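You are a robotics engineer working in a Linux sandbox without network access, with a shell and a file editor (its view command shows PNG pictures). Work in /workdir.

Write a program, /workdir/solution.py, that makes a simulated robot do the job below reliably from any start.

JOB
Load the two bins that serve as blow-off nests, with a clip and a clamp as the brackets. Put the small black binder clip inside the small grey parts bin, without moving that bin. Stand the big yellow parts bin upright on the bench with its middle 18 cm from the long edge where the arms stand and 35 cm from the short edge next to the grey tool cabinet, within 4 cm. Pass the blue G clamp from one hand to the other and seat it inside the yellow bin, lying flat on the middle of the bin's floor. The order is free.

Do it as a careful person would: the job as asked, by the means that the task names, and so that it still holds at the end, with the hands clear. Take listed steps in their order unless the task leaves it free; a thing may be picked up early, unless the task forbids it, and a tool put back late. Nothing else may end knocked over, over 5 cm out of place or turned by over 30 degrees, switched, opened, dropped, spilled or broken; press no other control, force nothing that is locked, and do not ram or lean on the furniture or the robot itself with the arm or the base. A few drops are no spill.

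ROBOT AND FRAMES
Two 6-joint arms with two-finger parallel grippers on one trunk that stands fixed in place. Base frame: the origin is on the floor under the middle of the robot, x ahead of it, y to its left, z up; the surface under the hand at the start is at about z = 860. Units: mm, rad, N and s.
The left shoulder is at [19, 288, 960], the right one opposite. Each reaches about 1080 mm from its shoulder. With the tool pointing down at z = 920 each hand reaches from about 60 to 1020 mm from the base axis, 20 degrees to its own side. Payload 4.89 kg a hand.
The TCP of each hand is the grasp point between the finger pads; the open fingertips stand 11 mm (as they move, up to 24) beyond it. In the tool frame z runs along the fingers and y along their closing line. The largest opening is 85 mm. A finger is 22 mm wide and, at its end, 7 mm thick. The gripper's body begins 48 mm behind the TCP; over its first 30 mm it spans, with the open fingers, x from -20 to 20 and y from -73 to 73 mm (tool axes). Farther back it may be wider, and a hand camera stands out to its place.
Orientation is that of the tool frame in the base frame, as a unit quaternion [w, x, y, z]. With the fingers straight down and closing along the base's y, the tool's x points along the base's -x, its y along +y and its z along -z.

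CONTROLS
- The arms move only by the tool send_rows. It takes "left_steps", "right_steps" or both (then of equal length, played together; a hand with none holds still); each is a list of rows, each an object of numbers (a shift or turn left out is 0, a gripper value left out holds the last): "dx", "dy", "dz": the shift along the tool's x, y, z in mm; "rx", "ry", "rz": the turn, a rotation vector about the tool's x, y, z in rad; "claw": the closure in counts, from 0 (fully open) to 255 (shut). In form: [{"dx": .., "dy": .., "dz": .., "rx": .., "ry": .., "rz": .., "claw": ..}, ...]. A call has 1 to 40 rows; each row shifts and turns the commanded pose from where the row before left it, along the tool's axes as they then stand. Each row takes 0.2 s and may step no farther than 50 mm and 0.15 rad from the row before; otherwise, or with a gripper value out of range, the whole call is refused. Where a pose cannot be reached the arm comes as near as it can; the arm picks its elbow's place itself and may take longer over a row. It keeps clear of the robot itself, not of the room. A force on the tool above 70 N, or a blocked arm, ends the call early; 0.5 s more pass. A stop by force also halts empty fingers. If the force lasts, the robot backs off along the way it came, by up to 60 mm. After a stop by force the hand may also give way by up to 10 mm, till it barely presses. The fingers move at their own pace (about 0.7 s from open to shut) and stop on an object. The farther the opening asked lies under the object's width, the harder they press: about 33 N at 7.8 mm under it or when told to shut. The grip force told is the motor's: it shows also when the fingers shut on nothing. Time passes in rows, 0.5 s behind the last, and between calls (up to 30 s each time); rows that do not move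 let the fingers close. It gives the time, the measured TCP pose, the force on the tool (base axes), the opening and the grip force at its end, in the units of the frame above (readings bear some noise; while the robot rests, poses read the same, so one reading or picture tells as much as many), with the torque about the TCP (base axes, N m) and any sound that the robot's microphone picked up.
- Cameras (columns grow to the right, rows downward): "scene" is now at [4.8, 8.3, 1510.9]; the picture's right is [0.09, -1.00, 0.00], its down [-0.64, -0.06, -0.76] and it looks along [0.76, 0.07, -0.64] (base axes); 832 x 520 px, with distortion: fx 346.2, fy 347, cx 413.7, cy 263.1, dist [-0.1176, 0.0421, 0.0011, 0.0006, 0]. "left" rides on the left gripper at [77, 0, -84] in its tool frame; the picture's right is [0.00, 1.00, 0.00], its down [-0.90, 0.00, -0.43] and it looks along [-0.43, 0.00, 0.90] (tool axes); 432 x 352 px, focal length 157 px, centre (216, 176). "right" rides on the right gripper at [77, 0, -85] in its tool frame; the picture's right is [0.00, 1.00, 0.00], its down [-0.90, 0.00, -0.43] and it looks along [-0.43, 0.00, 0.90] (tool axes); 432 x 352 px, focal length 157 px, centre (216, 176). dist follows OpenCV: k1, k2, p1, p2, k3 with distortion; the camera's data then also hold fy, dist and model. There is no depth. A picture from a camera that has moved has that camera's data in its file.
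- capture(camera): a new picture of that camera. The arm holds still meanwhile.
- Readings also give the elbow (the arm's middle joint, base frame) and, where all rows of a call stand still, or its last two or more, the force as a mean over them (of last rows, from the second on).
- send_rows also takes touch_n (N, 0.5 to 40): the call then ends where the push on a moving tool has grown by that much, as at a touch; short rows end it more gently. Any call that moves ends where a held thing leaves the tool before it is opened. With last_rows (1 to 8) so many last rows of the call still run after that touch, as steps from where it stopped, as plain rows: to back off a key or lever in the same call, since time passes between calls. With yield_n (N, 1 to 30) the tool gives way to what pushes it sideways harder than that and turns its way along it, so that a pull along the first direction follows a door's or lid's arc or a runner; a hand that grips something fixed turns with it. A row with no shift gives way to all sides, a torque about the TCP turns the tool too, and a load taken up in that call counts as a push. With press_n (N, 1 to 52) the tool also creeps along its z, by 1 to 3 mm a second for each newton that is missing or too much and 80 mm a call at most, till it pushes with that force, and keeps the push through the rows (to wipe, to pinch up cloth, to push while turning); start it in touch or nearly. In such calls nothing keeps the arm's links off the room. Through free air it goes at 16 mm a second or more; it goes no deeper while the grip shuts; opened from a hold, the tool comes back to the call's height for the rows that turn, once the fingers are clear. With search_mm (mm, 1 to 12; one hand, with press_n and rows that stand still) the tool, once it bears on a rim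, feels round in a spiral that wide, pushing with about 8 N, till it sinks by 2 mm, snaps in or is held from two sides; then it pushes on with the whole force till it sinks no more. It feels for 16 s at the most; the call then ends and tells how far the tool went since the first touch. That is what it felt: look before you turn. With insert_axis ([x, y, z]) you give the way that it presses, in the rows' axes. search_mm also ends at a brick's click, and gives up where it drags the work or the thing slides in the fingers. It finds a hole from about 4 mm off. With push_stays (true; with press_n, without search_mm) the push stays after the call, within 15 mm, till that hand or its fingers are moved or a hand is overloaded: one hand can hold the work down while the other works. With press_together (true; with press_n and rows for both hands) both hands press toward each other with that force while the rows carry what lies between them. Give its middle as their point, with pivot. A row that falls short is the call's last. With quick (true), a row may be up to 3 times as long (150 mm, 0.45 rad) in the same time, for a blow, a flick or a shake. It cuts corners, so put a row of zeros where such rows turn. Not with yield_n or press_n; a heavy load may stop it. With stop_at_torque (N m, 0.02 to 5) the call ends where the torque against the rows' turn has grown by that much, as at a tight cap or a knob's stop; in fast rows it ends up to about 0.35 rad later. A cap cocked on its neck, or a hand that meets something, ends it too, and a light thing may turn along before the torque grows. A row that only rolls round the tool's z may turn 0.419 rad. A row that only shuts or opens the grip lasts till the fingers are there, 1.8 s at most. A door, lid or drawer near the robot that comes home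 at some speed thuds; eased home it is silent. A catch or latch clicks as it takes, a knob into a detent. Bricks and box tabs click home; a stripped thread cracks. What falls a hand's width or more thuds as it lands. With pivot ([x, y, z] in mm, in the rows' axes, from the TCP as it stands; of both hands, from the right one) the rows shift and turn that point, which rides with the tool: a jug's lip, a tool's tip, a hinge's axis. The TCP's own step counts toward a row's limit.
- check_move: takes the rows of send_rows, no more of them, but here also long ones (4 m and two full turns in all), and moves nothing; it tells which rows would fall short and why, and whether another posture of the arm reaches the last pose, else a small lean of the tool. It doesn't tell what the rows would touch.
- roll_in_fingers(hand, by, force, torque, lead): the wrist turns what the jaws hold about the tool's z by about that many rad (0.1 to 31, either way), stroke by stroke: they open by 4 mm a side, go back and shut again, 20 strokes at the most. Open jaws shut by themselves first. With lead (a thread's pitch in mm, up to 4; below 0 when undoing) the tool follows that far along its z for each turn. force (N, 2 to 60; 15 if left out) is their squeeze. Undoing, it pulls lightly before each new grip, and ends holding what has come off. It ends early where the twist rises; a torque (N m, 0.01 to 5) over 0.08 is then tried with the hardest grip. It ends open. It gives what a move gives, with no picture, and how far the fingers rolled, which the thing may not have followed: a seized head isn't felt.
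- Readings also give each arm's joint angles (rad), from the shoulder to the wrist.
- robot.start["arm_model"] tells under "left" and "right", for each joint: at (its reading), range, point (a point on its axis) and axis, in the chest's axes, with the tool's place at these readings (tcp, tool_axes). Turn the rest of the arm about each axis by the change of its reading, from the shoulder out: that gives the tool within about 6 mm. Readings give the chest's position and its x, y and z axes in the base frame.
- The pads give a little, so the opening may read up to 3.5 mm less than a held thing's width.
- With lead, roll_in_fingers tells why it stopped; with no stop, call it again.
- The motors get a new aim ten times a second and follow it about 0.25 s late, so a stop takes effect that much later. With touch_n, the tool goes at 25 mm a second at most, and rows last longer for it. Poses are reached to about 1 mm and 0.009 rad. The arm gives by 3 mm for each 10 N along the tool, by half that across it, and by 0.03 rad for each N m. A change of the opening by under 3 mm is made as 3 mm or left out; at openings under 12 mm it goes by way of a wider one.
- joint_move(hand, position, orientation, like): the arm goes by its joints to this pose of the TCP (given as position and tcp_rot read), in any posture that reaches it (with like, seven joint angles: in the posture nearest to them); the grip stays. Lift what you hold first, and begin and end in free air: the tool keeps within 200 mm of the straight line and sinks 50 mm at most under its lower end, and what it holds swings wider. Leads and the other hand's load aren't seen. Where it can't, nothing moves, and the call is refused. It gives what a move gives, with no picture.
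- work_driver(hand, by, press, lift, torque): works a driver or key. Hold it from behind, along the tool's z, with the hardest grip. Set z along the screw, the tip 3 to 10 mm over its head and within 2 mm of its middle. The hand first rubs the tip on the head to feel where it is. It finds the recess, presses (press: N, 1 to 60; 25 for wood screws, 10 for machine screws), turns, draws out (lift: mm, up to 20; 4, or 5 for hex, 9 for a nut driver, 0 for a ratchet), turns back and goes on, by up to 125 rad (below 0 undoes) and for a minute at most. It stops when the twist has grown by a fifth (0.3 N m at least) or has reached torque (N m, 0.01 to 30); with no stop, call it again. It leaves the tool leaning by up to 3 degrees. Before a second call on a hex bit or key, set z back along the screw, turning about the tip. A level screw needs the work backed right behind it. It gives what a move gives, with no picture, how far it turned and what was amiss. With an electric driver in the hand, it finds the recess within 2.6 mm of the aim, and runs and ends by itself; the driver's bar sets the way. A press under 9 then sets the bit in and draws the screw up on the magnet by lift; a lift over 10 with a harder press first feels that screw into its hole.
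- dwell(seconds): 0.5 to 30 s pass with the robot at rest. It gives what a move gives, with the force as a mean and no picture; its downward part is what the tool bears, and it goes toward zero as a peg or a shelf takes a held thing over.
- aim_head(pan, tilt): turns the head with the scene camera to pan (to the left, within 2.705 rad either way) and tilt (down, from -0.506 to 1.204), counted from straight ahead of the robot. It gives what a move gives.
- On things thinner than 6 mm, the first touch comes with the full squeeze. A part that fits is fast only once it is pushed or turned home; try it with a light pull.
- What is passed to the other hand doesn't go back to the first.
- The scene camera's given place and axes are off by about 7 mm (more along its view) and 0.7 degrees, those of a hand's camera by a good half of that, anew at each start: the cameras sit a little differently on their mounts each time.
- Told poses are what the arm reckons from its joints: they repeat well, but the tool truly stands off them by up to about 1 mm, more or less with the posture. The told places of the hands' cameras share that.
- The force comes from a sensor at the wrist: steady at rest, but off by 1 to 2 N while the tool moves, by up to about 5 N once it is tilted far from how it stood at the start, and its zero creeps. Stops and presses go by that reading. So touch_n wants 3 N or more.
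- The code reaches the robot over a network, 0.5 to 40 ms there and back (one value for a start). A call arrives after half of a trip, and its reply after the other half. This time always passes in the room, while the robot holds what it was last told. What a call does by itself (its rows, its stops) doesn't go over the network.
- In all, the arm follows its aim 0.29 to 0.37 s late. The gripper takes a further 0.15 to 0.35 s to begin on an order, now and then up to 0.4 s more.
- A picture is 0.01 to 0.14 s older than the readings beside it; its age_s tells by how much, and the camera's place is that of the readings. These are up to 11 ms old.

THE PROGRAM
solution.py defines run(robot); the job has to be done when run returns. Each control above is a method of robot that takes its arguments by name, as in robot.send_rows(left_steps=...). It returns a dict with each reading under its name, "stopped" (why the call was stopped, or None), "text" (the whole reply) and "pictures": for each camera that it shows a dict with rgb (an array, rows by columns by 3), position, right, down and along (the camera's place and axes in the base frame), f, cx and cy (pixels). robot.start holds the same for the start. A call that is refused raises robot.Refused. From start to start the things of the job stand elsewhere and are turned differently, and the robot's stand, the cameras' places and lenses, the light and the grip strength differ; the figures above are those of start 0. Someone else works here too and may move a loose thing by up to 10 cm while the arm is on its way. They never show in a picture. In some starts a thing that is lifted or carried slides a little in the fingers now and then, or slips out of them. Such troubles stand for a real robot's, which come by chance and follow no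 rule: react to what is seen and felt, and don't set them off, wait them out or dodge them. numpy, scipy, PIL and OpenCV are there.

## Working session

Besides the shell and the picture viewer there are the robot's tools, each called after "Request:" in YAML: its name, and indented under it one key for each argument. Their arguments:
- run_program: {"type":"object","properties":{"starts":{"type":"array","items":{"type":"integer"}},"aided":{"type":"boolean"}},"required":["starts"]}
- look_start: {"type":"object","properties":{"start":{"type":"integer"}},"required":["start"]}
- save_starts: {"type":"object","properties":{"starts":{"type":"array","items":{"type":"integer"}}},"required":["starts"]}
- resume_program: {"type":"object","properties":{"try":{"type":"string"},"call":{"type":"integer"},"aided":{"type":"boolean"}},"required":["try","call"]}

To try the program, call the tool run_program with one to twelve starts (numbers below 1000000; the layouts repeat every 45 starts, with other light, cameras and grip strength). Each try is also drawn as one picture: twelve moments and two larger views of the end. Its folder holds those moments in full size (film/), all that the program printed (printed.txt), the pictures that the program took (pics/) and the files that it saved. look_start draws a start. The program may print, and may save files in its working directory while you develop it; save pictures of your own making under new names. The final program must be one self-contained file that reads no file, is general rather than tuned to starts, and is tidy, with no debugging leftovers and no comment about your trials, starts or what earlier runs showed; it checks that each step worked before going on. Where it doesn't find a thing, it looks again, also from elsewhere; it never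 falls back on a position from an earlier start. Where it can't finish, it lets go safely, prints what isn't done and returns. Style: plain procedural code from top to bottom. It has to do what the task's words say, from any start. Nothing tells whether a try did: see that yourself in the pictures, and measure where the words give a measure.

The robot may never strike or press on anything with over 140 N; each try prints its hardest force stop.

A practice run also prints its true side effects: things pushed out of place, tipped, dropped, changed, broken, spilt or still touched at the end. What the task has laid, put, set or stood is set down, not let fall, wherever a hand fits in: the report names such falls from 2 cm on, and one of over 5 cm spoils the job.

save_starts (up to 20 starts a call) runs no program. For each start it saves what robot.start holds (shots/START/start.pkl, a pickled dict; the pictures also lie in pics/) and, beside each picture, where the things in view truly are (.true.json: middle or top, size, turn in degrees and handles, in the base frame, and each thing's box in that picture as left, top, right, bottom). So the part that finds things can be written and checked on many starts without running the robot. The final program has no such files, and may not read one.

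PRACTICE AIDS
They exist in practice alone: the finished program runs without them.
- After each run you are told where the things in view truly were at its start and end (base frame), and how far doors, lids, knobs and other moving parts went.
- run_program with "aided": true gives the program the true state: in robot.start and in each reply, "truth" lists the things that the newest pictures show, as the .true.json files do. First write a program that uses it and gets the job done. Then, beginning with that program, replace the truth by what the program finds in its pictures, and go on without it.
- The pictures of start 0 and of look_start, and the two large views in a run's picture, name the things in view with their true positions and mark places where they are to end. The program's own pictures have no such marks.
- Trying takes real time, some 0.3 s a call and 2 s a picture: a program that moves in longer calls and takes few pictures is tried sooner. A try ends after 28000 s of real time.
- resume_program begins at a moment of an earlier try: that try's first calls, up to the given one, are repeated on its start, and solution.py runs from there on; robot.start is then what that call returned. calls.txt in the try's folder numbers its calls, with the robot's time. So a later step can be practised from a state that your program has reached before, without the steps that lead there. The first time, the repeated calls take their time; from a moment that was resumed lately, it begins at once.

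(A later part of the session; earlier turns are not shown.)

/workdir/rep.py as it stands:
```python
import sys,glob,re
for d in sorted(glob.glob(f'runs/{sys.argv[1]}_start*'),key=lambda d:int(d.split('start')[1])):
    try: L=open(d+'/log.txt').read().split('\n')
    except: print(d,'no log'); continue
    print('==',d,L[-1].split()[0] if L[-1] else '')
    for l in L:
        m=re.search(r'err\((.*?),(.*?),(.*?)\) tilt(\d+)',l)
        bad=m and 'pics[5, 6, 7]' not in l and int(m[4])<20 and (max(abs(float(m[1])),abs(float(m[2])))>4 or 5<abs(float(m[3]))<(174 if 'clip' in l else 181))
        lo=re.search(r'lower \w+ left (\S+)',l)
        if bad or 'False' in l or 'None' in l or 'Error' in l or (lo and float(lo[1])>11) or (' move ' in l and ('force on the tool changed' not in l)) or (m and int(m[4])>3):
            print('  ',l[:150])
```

Request:
run_program:
  starts: [1,2,5,7,12,13,17,19]
  aided: true

```text
start 1: the program ran to its end; ended at 302 s after 138 calls; force stops 0; side effects: none; picture: runs/012_start1/film.png
truly, at the start (base frame, mm): binder clip middle [500.0, 60.0, 868.0], turned -128.0 degrees; parts bin middle [750.0, -291.0, 897.0], turned 31.0 degrees; parts bin middle [543.0, -190.0, 922.0], turned -2.0 degrees; workbench front strip top [460.0, 450.0, 860.0], turned -90.0 degrees; g clamp middle [474.0, 374.0, 873.0], turned 166.0 degrees; blue disc right wing middle [645.0, 98.0, 861.0], turned to -0.0 degrees (shut 0.0, open 50.0); small hex key middle [642.0, 69.0, 861.0], turned -75.0 degrees; blue scoring disc middle [651.0, 131.0, 861.0], turned -50.0 degrees; blue disc right tip middle [669.0, 90.0, 861.0], turned to -0.0 degrees (shut 0.0, open 50.0); blue disc left wing middle [685.0, 131.0, 861.0],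 turned to -0.0 degrees (shut 0.0, open 50.0); blue disc left tip middle [689.0, 106.0, 861.0], turned to -0.0 degrees (shut 0.0, open 50.0)
truly, at the end (base frame, mm): binder clip middle [764.0, -288.0, 875.0], turned -63.0 degrees; parts bin middle [750.0, -291.0, 897.0], turned 31.0 degrees; parts bin middle [509.0, -53.0, 923.0], turned 0.0 degrees; workbench front strip top [460.0, 450.0, 860.0], turned -90.0 degrees; g clamp middle [505.0, -53.0, 877.0], turned -90.0 degrees; yellow disc left wing middle [629.0, -159.0, 861.0], turned to -0.0 degrees (shut 0.0, open 50.0); light test card middle [635.0, 780.0, 860.0], its own corners [[608.0, 823.0, 860.0], [614.0, 733.0, 860.0], [662.0, 737.0, 860.0], [656.0, 826.0, 860.0]], 100% lying open; yellow scoring disc middle [660.0, -171.0, 861.0], turned 110.0 degrees; yellow disc left tip middle [634.0, -134.0, 861.0], turned to -0.0 degrees (shut 0.0, open 50.0); yellow disc right tip middle [658.0, -125.0, 861.0], turned to -0.0 degrees (shut 0.0, open 50.0)
truly, parts that move: blue disc right wing turns from 0 (shut) to 50 (open) degrees: -0 at the start, -0 to -0 on the way, -0 at the end; blue disc right tip turns from 0 (shut) to 50 (open) degrees: -0 at the start, -0 to -0 on the way, -0 at the end; blue disc left wing turns from 0 (shut) to 50 (open) degrees: -0 at the start, -0 to -0 on the way, -0 at the end; blue disc left tip turns from 0 (shut) to 50 (open) degrees: -0 at the start, -0 to -0 on the way, -0 at the end; right anvil wheel turns from 0 (shut) to 360 (open) degrees: -0 at the start, -0 to -0 on the way, -0 at the end; hand wheel turns from 0 (shut) to 360 (open) degrees: -0 at the start, -0 to -0 on the way, -0 at the end; right feed wheel turns from 0 (shut) to 360 (open) degrees: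 -0 at the start, -0 to -0 on the way, -0 at the end; roller sleeve slides from 0 (shut) to 55 (open) mm: 0 at the start, 0 to 0 on the way, 0 at the end

start 2: the program ran to its end; ended at 312 s after 147 calls; force stops 0; side effects: none; picture: runs/012_start2/film.png
truly, at the start (base frame, mm): binder clip middle [455.0, 168.0, 868.0], turned -66.0 degrees; parts bin middle [730.0, -202.0, 897.0], turned -31.0 degrees; parts bin middle [474.0, -38.0, 922.0], turned 5.0 degrees; workbench front strip top [510.0, 550.0, 860.0], turned -90.0 degrees; g clamp middle [483.0, 424.0, 873.0], turned 133.0 degrees
truly, at the end (base frame, mm): binder clip middle [742.0, -214.0, 876.0], turned -120.0 degrees; parts bin middle [730.0, -202.0, 897.0], turned -31.0 degrees; parts bin middle [558.0, 48.0, 923.0], turned 0.0 degrees; workbench front strip top [510.0, 550.0, 860.0], turned -90.0 degrees; g clamp middle [553.0, 47.0, 877.0], turned -90.0 degrees
truly, parts that move: blue disc right wing turns from 0 (shut) to 50 (open) degrees: -0 at the start, -0 to -0 on the way, -0 at the end; blue disc right tip turns from 0 (shut) to 50 (open) degrees: -0 at the start, -0 to -0 on the way, -0 at the end; blue disc left wing turns from 0 (shut) to 50 (open) degrees: -0 at the start, -0 to -0 on the way, -0 at the end; blue disc left tip turns from 0 (shut) to 50 (open) degrees: -0 at the start, -0 to -0 on the way, -0 at the end; yellow disc left tip turns from 0 (shut) to 50 (open) degrees: -0 at the start, -0 to -0 on the way, -0 at the end; yellow disc right tip turns from 0 (shut) to 50 (open) degrees: -0 at the start, -0 to -0 on the way, -0 at the end; yellow disc left wing turns from 0 (shut) to 50 (open) degrees: -0 at the start, -0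 to -0 on the way, -0 at the end; yellow disc right wing turns from 0 (shut) to 50 (open) degrees: -0 at the start, -0 to -0 on the way, -0 at the end

start 5: the program ran to its end; ended at 291 s after 138 calls; force stops 0; side effects: none; picture: runs/012_start5/film.png
truly, at the start (base frame, mm): binder clip middle [559.0, 0.0, 868.0], turned 44.0 degrees; parts bin middle [672.0, -255.0, 897.0], turned 161.0 degrees; parts bin middle [468.0, -234.0, 922.0], turned 159.0 degrees; workbench front strip top [510.0, 500.0, 860.0], turned -90.0 degrees; g clamp middle [517.0, 273.0, 873.0], turned -20.0 degrees
truly, at the end (base frame, mm): binder clip middle [662.0, -244.0, 875.0], turned 70.0 degrees; parts bin middle [672.0, -255.0, 897.0], turned 161.0 degrees; parts bin middle [557.0, -1.0, 922.0], turned 0.0 degrees; workbench front strip top [510.0, 500.0, 860.0], turned -90.0 degrees; g clamp middle [554.0, -2.0, 877.0], turned -90.0 degrees
truly, parts that move: blue disc right wing turns from 0 (shut) to 50 (open) degrees: -0 at the start, -0 to -0 on the way, -0 at the end; blue disc right tip turns from 0 (shut) to 50 (open) degrees: -0 at the start, -0 to -0 on the way, -0 at the end; blue disc left wing turns from 0 (shut) to 50 (open) degrees: -0 at the start, -0 to -0 on the way, -0 at the end; blue disc left tip turns from 0 (shut) to 50 (open) degrees: -0 at the start, -0 to -0 on the way, -0 at the end; yellow disc left tip turns from 0 (shut) to 50 (open) degrees: -0 at the start, -0 to -0 on the way, -0 at the end; hand wheel turns from 0 (shut) to 360 (open) degrees: -0 at the start, -0 to -0 on the way, -0 at the end; yellow disc right tip turns from 0 (shut) to 50 (open) degrees: -0 at the start, -0 to -0 on the way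, -0 at the end; right anvil wheel turns from 0 (shut) to 360 (open) degrees: -0 at the start, -0 to -0 on the way, -0 at the end

start 7: the program ran to its end; ended at 315 s after 138 calls; force stops 0; side effects: none; picture: runs/012_start7/film.png
truly, at the start (base frame, mm): binder clip middle [478.0, 162.0, 868.0], turned -151.0 degrees; parts bin middle [875.0, -213.0, 897.0], turned 0.0 degrees; parts bin middle [535.0, -126.0, 922.0], turned 36.0 degrees; workbench front strip top [510.0, 550.0, 860.0], turned -90.0 degrees; g clamp middle [500.0, 463.0, 873.0], turned 43.0 degrees
truly, at the end (base frame, mm): parts bin middle [875.0, -213.0, 897.0], turned 0.0 degrees; parts bin middle [559.0, 50.0, 923.0], turned 0.0 degrees; workbench front strip top [510.0, 550.0, 860.0], turned -90.0 degrees; g clamp middle [556.0, 49.0, 877.0], turned -90.0 degrees
truly, parts that move: blue disc right wing turns from 0 (shut) to 50 (open) degrees: -0 at the start, -0 to -0 on the way, -0 at the end; blue disc right tip turns from 0 (shut) to 50 (open) degrees: -0 at the start, -0 to -0 on the way, -0 at the end; blue disc left wing turns from 0 (shut) to 50 (open) degrees: -0 at the start, -0 to -0 on the way, -0 at the end; blue disc left tip turns from 0 (shut) to 50 (open) degrees: -0 at the start, -0 to -0 on the way, -0 at the end; yellow disc right tip turns from 0 (shut) to 50 (open) degrees: -0 at the start, -0 to -0 on the way, -0 at the end; yellow disc right wing turns from 0 (shut) to 50 (open) degrees: -0 at the start, -0 to -0 on the way, -0 at the end; hand wheel turns from 0 (shut) to 360 (open) degrees: -0 at the start, -0 to -0 on the way, -0 at the end; yellow disc left tip turns from 0 (shut) to 50 (open) degrees: -0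 at the start, -0 to -0 on the way, -0 at the end

start 12: the program ran to its end; ended at 304 s after 140 calls; force stops 0; side effects: none; picture: runs/012_start12/film.png
truly, at the start (base frame, mm): binder clip middle [357.0, 216.0, 868.0], turned -30.0 degrees; parts bin middle [663.0, -282.0, 897.0], turned 102.0 degrees; parts bin middle [436.0, -141.0, 922.0], turned 93.0 degrees; workbench front strip top [460.0, 450.0, 860.0], turned -90.0 degrees; g clamp middle [504.0, 385.0, 873.0], turned -48.0 degrees; yellow disc left wing middle [626.0, -159.0, 861.0], turned to -0.0 degrees (shut 0.0, open 50.0); yellow disc left tip middle [630.0, -134.0, 861.0], turned to -0.0 degrees (shut 0.0, open 50.0); yellow scoring disc middle [657.0, -170.0, 861.0], turned 110.0 degrees
truly, at the end (base frame, mm): binder clip middle [668.0, -292.0, 875.0], turned -169.0 degrees; parts bin middle [663.0, -282.0, 897.0], turned 102.0 degrees; parts bin middle [509.0, -53.0, 923.0], turned 0.0 degrees; workbench front strip top [460.0, 450.0, 860.0], turned -90.0 degrees; g clamp middle [504.0, -53.0, 877.0], turned -90.0 degrees; yellow disc left wing middle [626.0, -159.0, 861.0], turned to -0.0 degrees (shut 0.0, open 50.0); light test card middle [635.0, 780.0, 860.0], its own corners [[608.0, 823.0, 860.0], [614.0, 733.0, 860.0], [662.0, 737.0, 860.0], [656.0, 826.0, 860.0]], 100% lying open; yellow scoring disc middle [657.0, -170.0, 861.0], turned 110.0 degrees; yellow disc left tip middle [630.0, -134.0, 861.0], turned to -0.0 degrees (shut 0.0, open 50.0); yellow disc right tip middle [655.0, -125.0, 861.0], turned to -0.0 degrees (shut 0.0, open 50.0); yellow disc right wing middle [674.0, -141.0, 861.0], turned to -0.0 degrees (shut 0.0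, open 50.0)
truly, parts that move: yellow disc left wing turns from 0 (shut) to 50 (open) degrees: -0 at the start, -0 to -0 on the way, -0 at the end; yellow disc left tip turns from 0 (shut) to 50 (open) degrees: -0 at the start, -0 to -0 on the way, -0 at the end; yellow disc right tip turns from 0 (shut) to 50 (open) degrees: -0 at the start, -0 to -0 on the way, -0 at the end; yellow disc right wing turns from 0 (shut) to 50 (open) degrees: -0 at the start, -0 to -0 on the way, -0 at the end; blue disc right wing turns from 0 (shut) to 50 (open) degrees: -0 at the start, -0 to -0 on the way, -0 at the end; blue disc left wing turns from 0 (shut) to 50 (open) degrees: -0 at the start, -0 to -0 on the way, -0 at the end; blue disc right tip turns from 0 (shut) to 50 (open) degrees: -0 at the start, -0 to -0 on the way, -0 at the end; blue disc left tip turns from 0 (shut) to 50 (open) degrees: -0 at the start, -0 to -0 on the way, -0 at the end

start 13: the program ran to its end; ended at 415 s after 191 calls; force stops 0; side effects: none; picture: runs/012_start13/film.png
truly, at the start (base frame, mm): binder clip middle [401.0, -65.0, 868.0], turned -45.0 degrees; parts bin middle [746.0, -254.0, 897.0], turned -139.0 degrees; parts bin middle [490.0, -220.0, 922.0], turned -90.0 degrees; workbench front strip top [460.0, 500.0, 860.0], turned -90.0 degrees; g clamp middle [548.0, 358.0, 873.0], turned 165.0 degrees; small hex key middle [642.0, 119.0, 861.0], turned -75.0 degrees; blue disc right wing middle [645.0, 148.0, 861.0], turned to -0.0 degrees (shut 0.0, open 50.0); blue scoring disc middle [651.0, 181.0, 861.0], turned -50.0 degrees; blue disc right tip middle [669.0, 140.0, 861.0], turned to -0.0 degrees (shut 0.0, open 50.0); blue disc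 left tip middle [689.0, 156.0, 861.0], turned to -0.0 degrees (shut 0.0, open 50.0); blue disc left wing middle [685.0, 181.0, 861.0], turned to -0.0 degrees (shut 0.0, open 50.0); tommy bar middle [695.0, 30.0, 863.0], turned 8.0 degrees; yellow disc left tip middle [630.0, -84.0, 861.0], turned to -0.0 degrees (shut 0.0, open 50.0); yellow disc right tip middle [655.0, -75.0, 861.0], turned to -0.0 degrees (shut 0.0, open 50.0); yellow disc left wing middle [626.0, -109.0, 861.0], turned to -0.0 degrees (shut 0.0, open 50.0); yellow disc right wing middle [674.0, -91.0, 861.0], turned to -0.0 degrees (shut 0.0, open 50.0)
truly, at the end (base frame, mm): binder clip middle [734.0, -260.0, 875.0], turned 132.0 degrees; parts bin middle [746.0, -254.0, 897.0], turned -139.0 degrees; parts bin middle [509.0, -1.0, 923.0], turned 0.0 degrees; workbench front strip top [460.0, 500.0, 860.0], turned -90.0 degrees; g clamp middle [504.0, -1.0, 877.0], turned -90.0 degrees; yellow disc left wing middle [626.0, -109.0, 861.0], turned to -0.0 degrees (shut 0.0, open 50.0); yellow scoring disc middle [657.0, -120.0, 861.0], turned 110.0 degrees; light test card middle [635.0, 830.0, 860.0], its own corners [[608.0, 873.0, 860.0], [614.0, 783.0, 860.0], [662.0, 787.0, 860.0], [656.0, 876.0, 860.0]], 100% lying open
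truly, parts that move: blue disc right wing turns from 0 (shut) to 50 (open) degrees: -0 at the start, -0 to -0 on the way, -0 at the end; blue disc right tip turns from 0 (shut) to 50 (open) degrees: -0 at the start, -0 to -0 on the way, -0 at the end; blue disc left tip turns from 0 (shut) to 50 (open) degrees: -0 at the start, -0 to -0 on the way, -0 at the end; blue disc left wing turns from 0 (shut) to 50 (open) degrees: -0 at the start, -0 to -0 on the way, -0 at the end; yellow disc left tip turns from 0 (shut) to 50 (open) degrees: -0 at the start, -0 to -0 on the way, -0 at the end; yellow disc right tip turns from 0 (shut) to 50 (open) degrees: -0 at the start, -0 to -0 on the way, -0 at the end; yellow disc left wing turns from 0 (shut) to 50 (open) degrees: -0 at the start, -0 to -0 on the way, -0 at the end; yellow disc right wing turns from 0 (shut) to 50 (open) degrees: -0 at the start, -0 to -0 on the way, -0 at the end

start 17: the program ran to its end; ended at 357 s after 168 calls; force stops 0; side effects: none; picture: runs/012_start17/film.png
truly, at the start (base frame, mm): binder clip middle [443.0, 18.0, 868.0], turned 6.0 degrees; parts bin middle [815.0, -272.0, 897.0], turned -64.0 degrees; parts bin middle [445.0, -176.0, 922.0], turned -8.0 degrees; workbench front strip top [510.0, 500.0, 860.0], turned -90.0 degrees; g clamp middle [573.0, 370.0, 873.0], turned -54.0 degrees
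truly, at the end (base frame, mm): binder clip middle [807.0, -268.0, 875.0], turned 27.0 degrees; parts bin middle [815.0, -272.0, 897.0], turned -64.0 degrees; parts bin middle [557.0, 0.0, 923.0], turned 0.0 degrees; workbench front strip top [510.0, 500.0, 860.0], turned -90.0 degrees; g clamp middle [557.0, 0.0, 877.0], turned -89.0 degrees
truly, parts that move: blue disc right wing turns from 0 (shut) to 50 (open) degrees: -0 at the start, -0 to -0 on the way, -0 at the end; blue disc right tip turns from 0 (shut) to 50 (open) degrees: -0 at the start, -0 to -0 on the way, -0 at the end; blue disc left wing turns from 0 (shut) to 50 (open) degrees: -0 at the start, -0 to -0 on the way, -0 at the end; blue disc left tip turns from 0 (shut) to 50 (open) degrees: -0 at the start, -0 to -0 on the way, -0 at the end; yellow disc left tip turns from 0 (shut) to 50 (open) degrees: -0 at the start, -0 to -0 on the way, -0 at the end; hand wheel turns from 0 (shut) to 360 (open) degrees: -0 at the start, -0 to -0 on the way, -0 at the end; yellow disc right tip turns from 0 (shut) to 50 (open) degrees: -0 at the start, -0 to -0 on the way, -0 at the end; right anvil wheel turns from 0 (shut) to 360 (open) degrees: -0 at the start, -0 to -0 on the way, -0 at the end

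start 19: the program ran to its end; ended at 307 s after 140 calls; force stops 0; side effects: none; picture: runs/012_start19/film.png
truly, at the start (base frame, mm): binder clip middle [389.0, 275.0, 868.0], turned 126.0 degrees; parts bin middle [763.0, -231.0, 897.0], turned 115.0 degrees; parts bin middle [458.0, -189.0, 922.0], turned 132.0 degrees; workbench front strip top [460.0, 550.0, 860.0], turned -90.0 degrees; g clamp middle [487.0, 391.0, 873.0], turned -172.0 degrees; blue disc right wing middle [645.0, 199.0, 861.0], turned to -0.0 degrees (shut 0.0, open 50.0); small hex key middle [641.0, 169.0, 861.0], turned -75.0 degrees; blue scoring disc middle [651.0, 232.0, 861.0], turned -50.0 degrees; blue disc right tip middle [669.0, 190.0, 861.0], turned to -0.0 degrees (shut 0.0, open 50.0); blue disc left wing middle [685.0, 231.0, 861.0], turned to -0.0 degrees (shut 0.0, open 50.0); blue disc left tip middle [689.0, 206.0, 861.0], turned to -0.0 degrees (shut 0.0, open 50.0); tommy bar middle [695.0, 80.0, 863.0], turned 8.0 degrees; hand wheel middle [868.0, 275.0, 982.0], turned to -0.0 degrees (shut 0.0, open 360.0); yellow disc left tip middle [630.0, -34.0, 861.0], turned to -0.0 degrees (shut 0.0, open 50.0); yellow disc right tip middle [655.0, -25.0, 861.0], turned to -0.0 degrees (shut 0.0, open 50.0)
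truly, at the end (base frame, mm): binder clip middle [760.0, -222.0, 875.0], turned 31.0 degrees; parts bin middle [763.0, -231.0, 897.0], turned 115.0 degrees; parts bin middle [511.0, 53.0, 923.0], turned 0.0 degrees; workbench front strip top [460.0, 550.0, 860.0], turned -90.0 degrees; g clamp middle [509.0, 53.0, 877.0], turned -90.0 degrees
truly, parts that move: blue disc right wing turns from 0 (shut) to 50 (open) degrees: -0 at the start, -0 to -0 on the way, -0 at the end; blue disc right tip turns from 0 (shut) to 50 (open) degrees: -0 at the start, -0 to -0 on the way, -0 at the end; blue disc left wing turns from 0 (shut) to 50 (open) degrees: -0 at the start, -0 to -0 on the way, -0 at the end; blue disc left tip turns from 0 (shut) to 50 (open) degrees: -0 at the start, -0 to -0 on the way, -0 at the end; hand wheel turns from 0 (shut) to 360 (open) degrees: -0 at the start, -0 to -0 on the way, -0 at the end; yellow disc left tip turns from 0 (shut) to 50 (open) degrees: -0 at the start, -0 to -0 on the way, -0 at the end; yellow disc right tip turns from 0 (shut) to 50 (open) degrees: -0 at the start, -0 to -0 on the way, -0 at the end; yellow disc left wing turns from 0 (shut) to 50 (open) degrees: -0 at the start, -0 to -0 on the way, -0 at the end
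```

```bash
cd /workdir && wc -l mot.py shp.py vis.py job.py dev.py && python3 rep.py 012
```

```text
  141 mot.py
   80 shp.py
  282 vis.py
  495 job.py
   64 dev.py
 1062 total
== runs/012_start1 298
== runs/012_start2 308
     170 still_there yellow bin False pics[20] 
     170 pick right yellow bin False w39.5 
     213 move right to (450,-330,1200|180) off [-3.   0.  -1.2] 0deg w85.0 F[0.0, -0.1, -0.9]  
     239 move right to (550,320,1105|-87) off [ 3.  -0.3 -0.2] 1deg w42.0 F[-0.7, 0.8, -0.3]  
== runs/012_start5 287
== runs/012_start7 310
     104 move right to (882,-217,947|-180) off [ 0.  -0.3 -4. ] 0deg w42.8 F[-0.3, 0.4, -0.6]  
== runs/012_start12 300
== runs/012_start13 411
      81 move right to (594,-87,922|-135) off [-128.6   11.6    0.3] 0deg w0.0 F[-0.7, -0.2, 0.3] stopped in row 5 (right hand): the held thing left the 
      81 carry clip False w0.0 
      89 put_aside == None 
     121 move right to (431,-64,917|51) off [-0.4  0.1 -0.7] 0deg w20.8 F[-1.4, -0.1, -0.8] stopped in row 4 (right hand): the held thing left the tool; 
     121 carry clip False w20.8 
     129 put_aside == None 
     262 move right to (490,-147,1016|180) off [-0.4 -0.3 -0.1] 0deg w0.0 F[-1.3, -1.1, -0.2] stopped in row 4 (right hand): the held thing left the tool
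     262 carry yellow bin False w0.0 
     269 put_aside == None 
== runs/012_start17 353
      79 move right to (837,-135,927|96) off [-2.943e+02  1.090e+02 -2.000e-01] 0deg w0.0 F[-0.6, 0.1, 0.9] stopped in row 7 (right hand): the held thing
      79 carry clip False w0.0 
      87 put_aside == None 
     165 still_there clamp False pics[21] 
     165 pick left clamp False w85.3 
== runs/012_start19 302
```

```bash
cd /workdir && cat mot.py shp.py
```

```text
import itertools

import numpy as np
import cv2
from scipy.spatial.transform import Rotation
from scipy.optimize import least_squares, minimize

BENCH = 860.0
DOWN = np.diag([-1.0, 1.0, -1.0, 1.0])
SHOULDER = {"left": np.array([60.0, 420.0]), "right": np.array([60.0, -420.0])}
REACH = 905.0
now = {}


def shift(x=0.0, y=0.0, z=0.0):
    T = np.eye(4)
    T[:3, 3] = x, y, z
    return T


def spin(vector):
    T = np.eye(4)
    T[:3, :3] = Rotation.from_rotvec(vector).as_matrix()
    return T


def turn(axis, degrees):
    return spin(np.radians(degrees) * np.eye(3)["xyz".index(axis)])


def flat(x, y, yaw, z=BENCH):
    return shift(x, y, z) @ turn("z", yaw)


def apply(T, points):
    return np.asarray(points, float) @ T[:3, :3].T + T[:3, 3]


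def wrap(degrees):
    return (degrees + 180.0) % 360.0 - 180.0


def heading(T):
    return np.degrees(np.arctan2(T[1, 0], T[0, 0]))


inv = np.linalg.inv


def tool(hand):
    w, x, y, z = now[hand + "_tcp_rot"]
    T = shift(*now[hand + "_position"])
    T[:3, :3] = Rotation.from_quat([x, y, z, w]).as_matrix()
    return T


def width(hand):
    return now[hand + "_gripper_width"]


def tip(opening):
    return np.sqrt(57.5 ** 2 - (opening / 2 - 5.65) ** 2) - 33.0


def claw(opening):
    return int(np.clip(round(254 - opening / 0.338), 0, 255)) if opening > 0 else 255


def arm_yaw(hand, T):
    d = T[:2, 3] - 250 * T[:2, 2] - SHOULDER[hand]
    side = np.arcsin(min(0.9, 133 / np.hypot(*d)))
    return np.degrees(np.arctan2(d[1], d[0]) + (side if hand == "left" else -side))


def lean_and_yaw(hand, T):
    axis = np.cross([0, 0, -1.0], T[:3, 2])
    lean = axis / np.sinc(np.arccos(np.clip(-T[2, 2], -1, 1)) / np.pi)
    middle = arm_yaw(hand, T)
    return lean, middle + wrap(heading(spin(-lean) @ T @ DOWN) - middle)


def twist(hand, T):
    """How far the wrist is turned from the middle of its range, in degrees."""
    return abs(lean_and_yaw(hand, T)[1] - arm_yaw(hand, T))


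def stretch(hand, T):
    """How far the wrist is from the shoulder."""
    return np.linalg.norm(apply(T, (0, 0, -242)) - [*SHOULDER[hand], 960])


def can_reach(hand, T):
    return stretch(hand, T) < REACH and twist(hand, T) < 168


def within_reach(hand, T):
    """The pose, leaned back toward the shoulder as far as the arm needs."""
    x, y = T[:2, 3] - SHOULDER[hand]
    angle = np.clip((stretch(hand, T) - REACH) / 220, 0, 0.6)
    return shift(*T[:3, 3]) @ spin(angle * np.array([y, -x, 0]) / np.hypot(x, y)) @ shift(*-T[:3, 3]) @ T


def line(hand, a, b, step, about=(0, 0, 0)):
    (lean_a, yaw_a), (lean_b, yaw_b) = lean_and_yaw(hand, a), lean_and_yaw(hand, b)
    from_, to = apply(a, about), apply(b, about)
    angle = np.linalg.norm(lean_b - lean_a) + np.radians(abs(yaw_b - yaw_a))
    size = max((np.linalg.norm(to - from_) + angle * np.linalg.norm(about)) / step, angle / min(0.14, step / 200))
    n = int(np.ceil(size)) + (2 if size > 1 else 0) or 1
    pace = np.minimum(np.minimum(np.arange(1, n + 1), np.arange(n, 0, -1)) / 3, 1)
    poses = []
    for k in np.cumsum(pace) / pace.sum():
        T = spin(lean_a + k * (lean_b - lean_a)) @ turn("z", yaw_a + k * (yaw_b - yaw_a)) @ DOWN
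        poses.append(shift(*(from_ + k * (to - from_))) @ T @ shift(*-np.array(about)))
    return poses


def rows_through(start, poses):
    rows = []
    for T in poses:
        D = inv(start) @ T
        values = [*D[:3, 3], *Rotation.from_matrix(D[:3, :3]).as_rotvec()]
        rows.append(dict(zip(("dx", "dy", "dz", "rx", "ry", "rz"), map(float, values))))
        start = T
    return rows


def send(robot, hand, rows, **options):
    now.update(robot.send_rows(**{hand + "_steps": rows}, **options))
    return not now["stopped"]


def move(robot, hand, target, step=45.0, opening=None, about=(0, 0, 0), **options):
    rows = rows_through(tool(hand), line(hand, tool(hand), within_reach(hand, target), step, about))
    if opening is not None:
        rows[0]["claw"] = claw(opening)
    return all(send(robot, hand, rows[i:i + 40], **options) for i in range(0, len(rows), 40))


def fingers(robot, hand, opening):
    send(robot, hand, [{"claw": claw(opening)}, {}, {}])
    return width(hand)


# ---------------------------------------------------------------- shapes of the things and of the hand

def block(x0, x1, y0, y1, z0, z1):
    return np.array([(x, y, z) for x in (x0, x1) for y in (y0, y1) for z in (z0, z1)], float)


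def tube(path, radius):
    """Convex pieces of a round bar along a level-ish path."""
    path = np.array(path, float)
    along = np.gradient(path, axis=0)
    across = np.cross([0, 0, 1], along) / np.hypot(along[:, :1], along[:, 1:2])
    angles = np.arange(12)[:, None] * np.pi / 6
    rings = [p + radius * (np.cos(angles) * a + np.sin(angles) * [0, 0, 1]) for p, a in zip(path, across)]
    return [np.vstack(pair) for pair in zip(rings, rings[1:])]


def bin_shape(colour, x, y, top, front, lip, wing):
    """A bin with its low front wall toward -y: half sizes at the rim, heights, rear lip and front wings."""
    slabs = [block(-x, x, -y, -y + 2.5, 0, front), block(-x, x, y - lip, y, 0, top)]
    for s in (-1, 1):
        slabs += [block(s * x, s * (x - 2.5), -y, y, 0, top), block(s * x, s * (x - wing), -y, -y + 2.5, 0, top)]
    slabs.append(block(-x, x, -y, y, 0, 2.5))
    for slab in slabs:
        slab[:, :2] *= 1 - 0.034 * (top - slab[:, 2:]) / np.array([x, y])
    return {"parts": {colour: slabs}, "top": top, "rest": np.eye(4), "odds": 1}


def clamp_shape(rest):
    """A G clamp with its anvil toward +x and its spine toward +y."""
    bend = np.radians(np.linspace(0, 90, 5))
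    path = [(-37, -19), *zip(-9.5 - 27.5 * np.cos(bend), 11.2 + 27.5 * np.sin(bend)),
            *zip(59 + 27.5 * np.sin(bend), 11.2 + 27.5 * np.cos(bend)), (86.5, -18.5)]
    frame = tube([(x, y, 12.4 - 0.044 * y) for x, y in path], 10)
    frame += tube([(-44, -20.5, 13.3), (-27, -20.5, 13.3)], 12) + tube([(74, -20.5, 13.3), (82, -20.5, 13.3)], 10.5)
    screw = tube([(-97, -20.5, 13.3), (-50, -20.5, 13.3)], 6.5) + tube([(-23, -20.5, 13.3), (29, -20.5, 13.3)], 6.5)
    screw += tube([(-92.5, -49.5, 14.6), (-92.5, 11.5, 12)], 2.7)
    return {"parts": {"blue": [apply(rest, p) for p in frame], "steel": [apply(rest, p) for p in screw]},
            "top": 27, "rest": rest, "odds": 1}


def clip_shape(rest, odds):
    body = np.array([(x, y, z) for x in (-16, 16) for y, z in ((-11, 0), (-10, 17), (10, 9), (10, 2))], float)
    wires = [block(x - 0.7, x + 0.7, 12, 36, 5, 8) for x in (-6, 6)]
    return {"parts": {"black": [apply(rest, body)], "steel": [apply(rest, w) for w in wires]},
            "top": apply(rest, np.vstack([body, *wires]))[:, 2].max(), "rest": rest, "odds": odds}


MIRROR = np.diag([1.0, -1.0, 1.0, 1.0])
SHAPES = {
    "yellow bin": [bin_shape("yellow", 75, 117.5, 125, 69, 12.5, 11)],
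    "grey bin": [bin_shape("grey", 50, 80, 75, 42, 13, 9)],
    "clamp": [clamp_shape(np.eye(4)), clamp_shape(MIRROR)],
    "clip": [clip_shape(np.eye(4), 1), clip_shape(shift(0, 8.5, 11) @ turn("x", 90), 0.9),
             clip_shape(shift(-8.5, 0, 16) @ turn("y", 90), 0.85)],
}


# The tall things that belong to the workplace, in the bench's frame: the scoring machine,
# the oil can and its spout, the tool cabinet, and what stands along the wall.
FIXTURES = [block(400, 760, 590, 1150, 0, 155), block(565, 635, 20, 90, 0, 100), block(585, 640, 20, 80, 0, 210),
            block(280, 800, -500, -15, 0, 105), block(720, 800, -15, 1150, 0, 300)]


def hand_pieces(opening):
    """Convex pieces of a gripper in its tool frame; the last three are its body and its camera's boxes."""
    half, end, knuckle = opening / 2, tip(opening), 62 + 0.14 * opening
    pieces = []
    for s in (-1, 1):
        pieces.append(block(-11, 11, s * half, s * (half + 7), end, end - 37))
        root = block(-14, 14, s * half, s * (half + 30), end - 44, end - 48)
        pieces.append(np.vstack([root, block(-11, 11, s * half, s * (half + 9), end - 22, end - 37)]))
        pieces.append(np.vstack([root, block(-20, 20, s * 7, s * knuckle, -64, -78)]))
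    body = [(38 * np.cos(a), 42 * np.sin(a), z) for a in np.arange(12) * np.pi / 6 for z in (-76, -200)]
    return pieces + [block(-20, 20, -42, 42, -50, -78), np.array(body), block(-56, -30, -16, 16, -82, -122), block(55, 104, -17, 17, -82, -118)]


def solid(shape):
    return sum(shape["parts"].values(), [])
```

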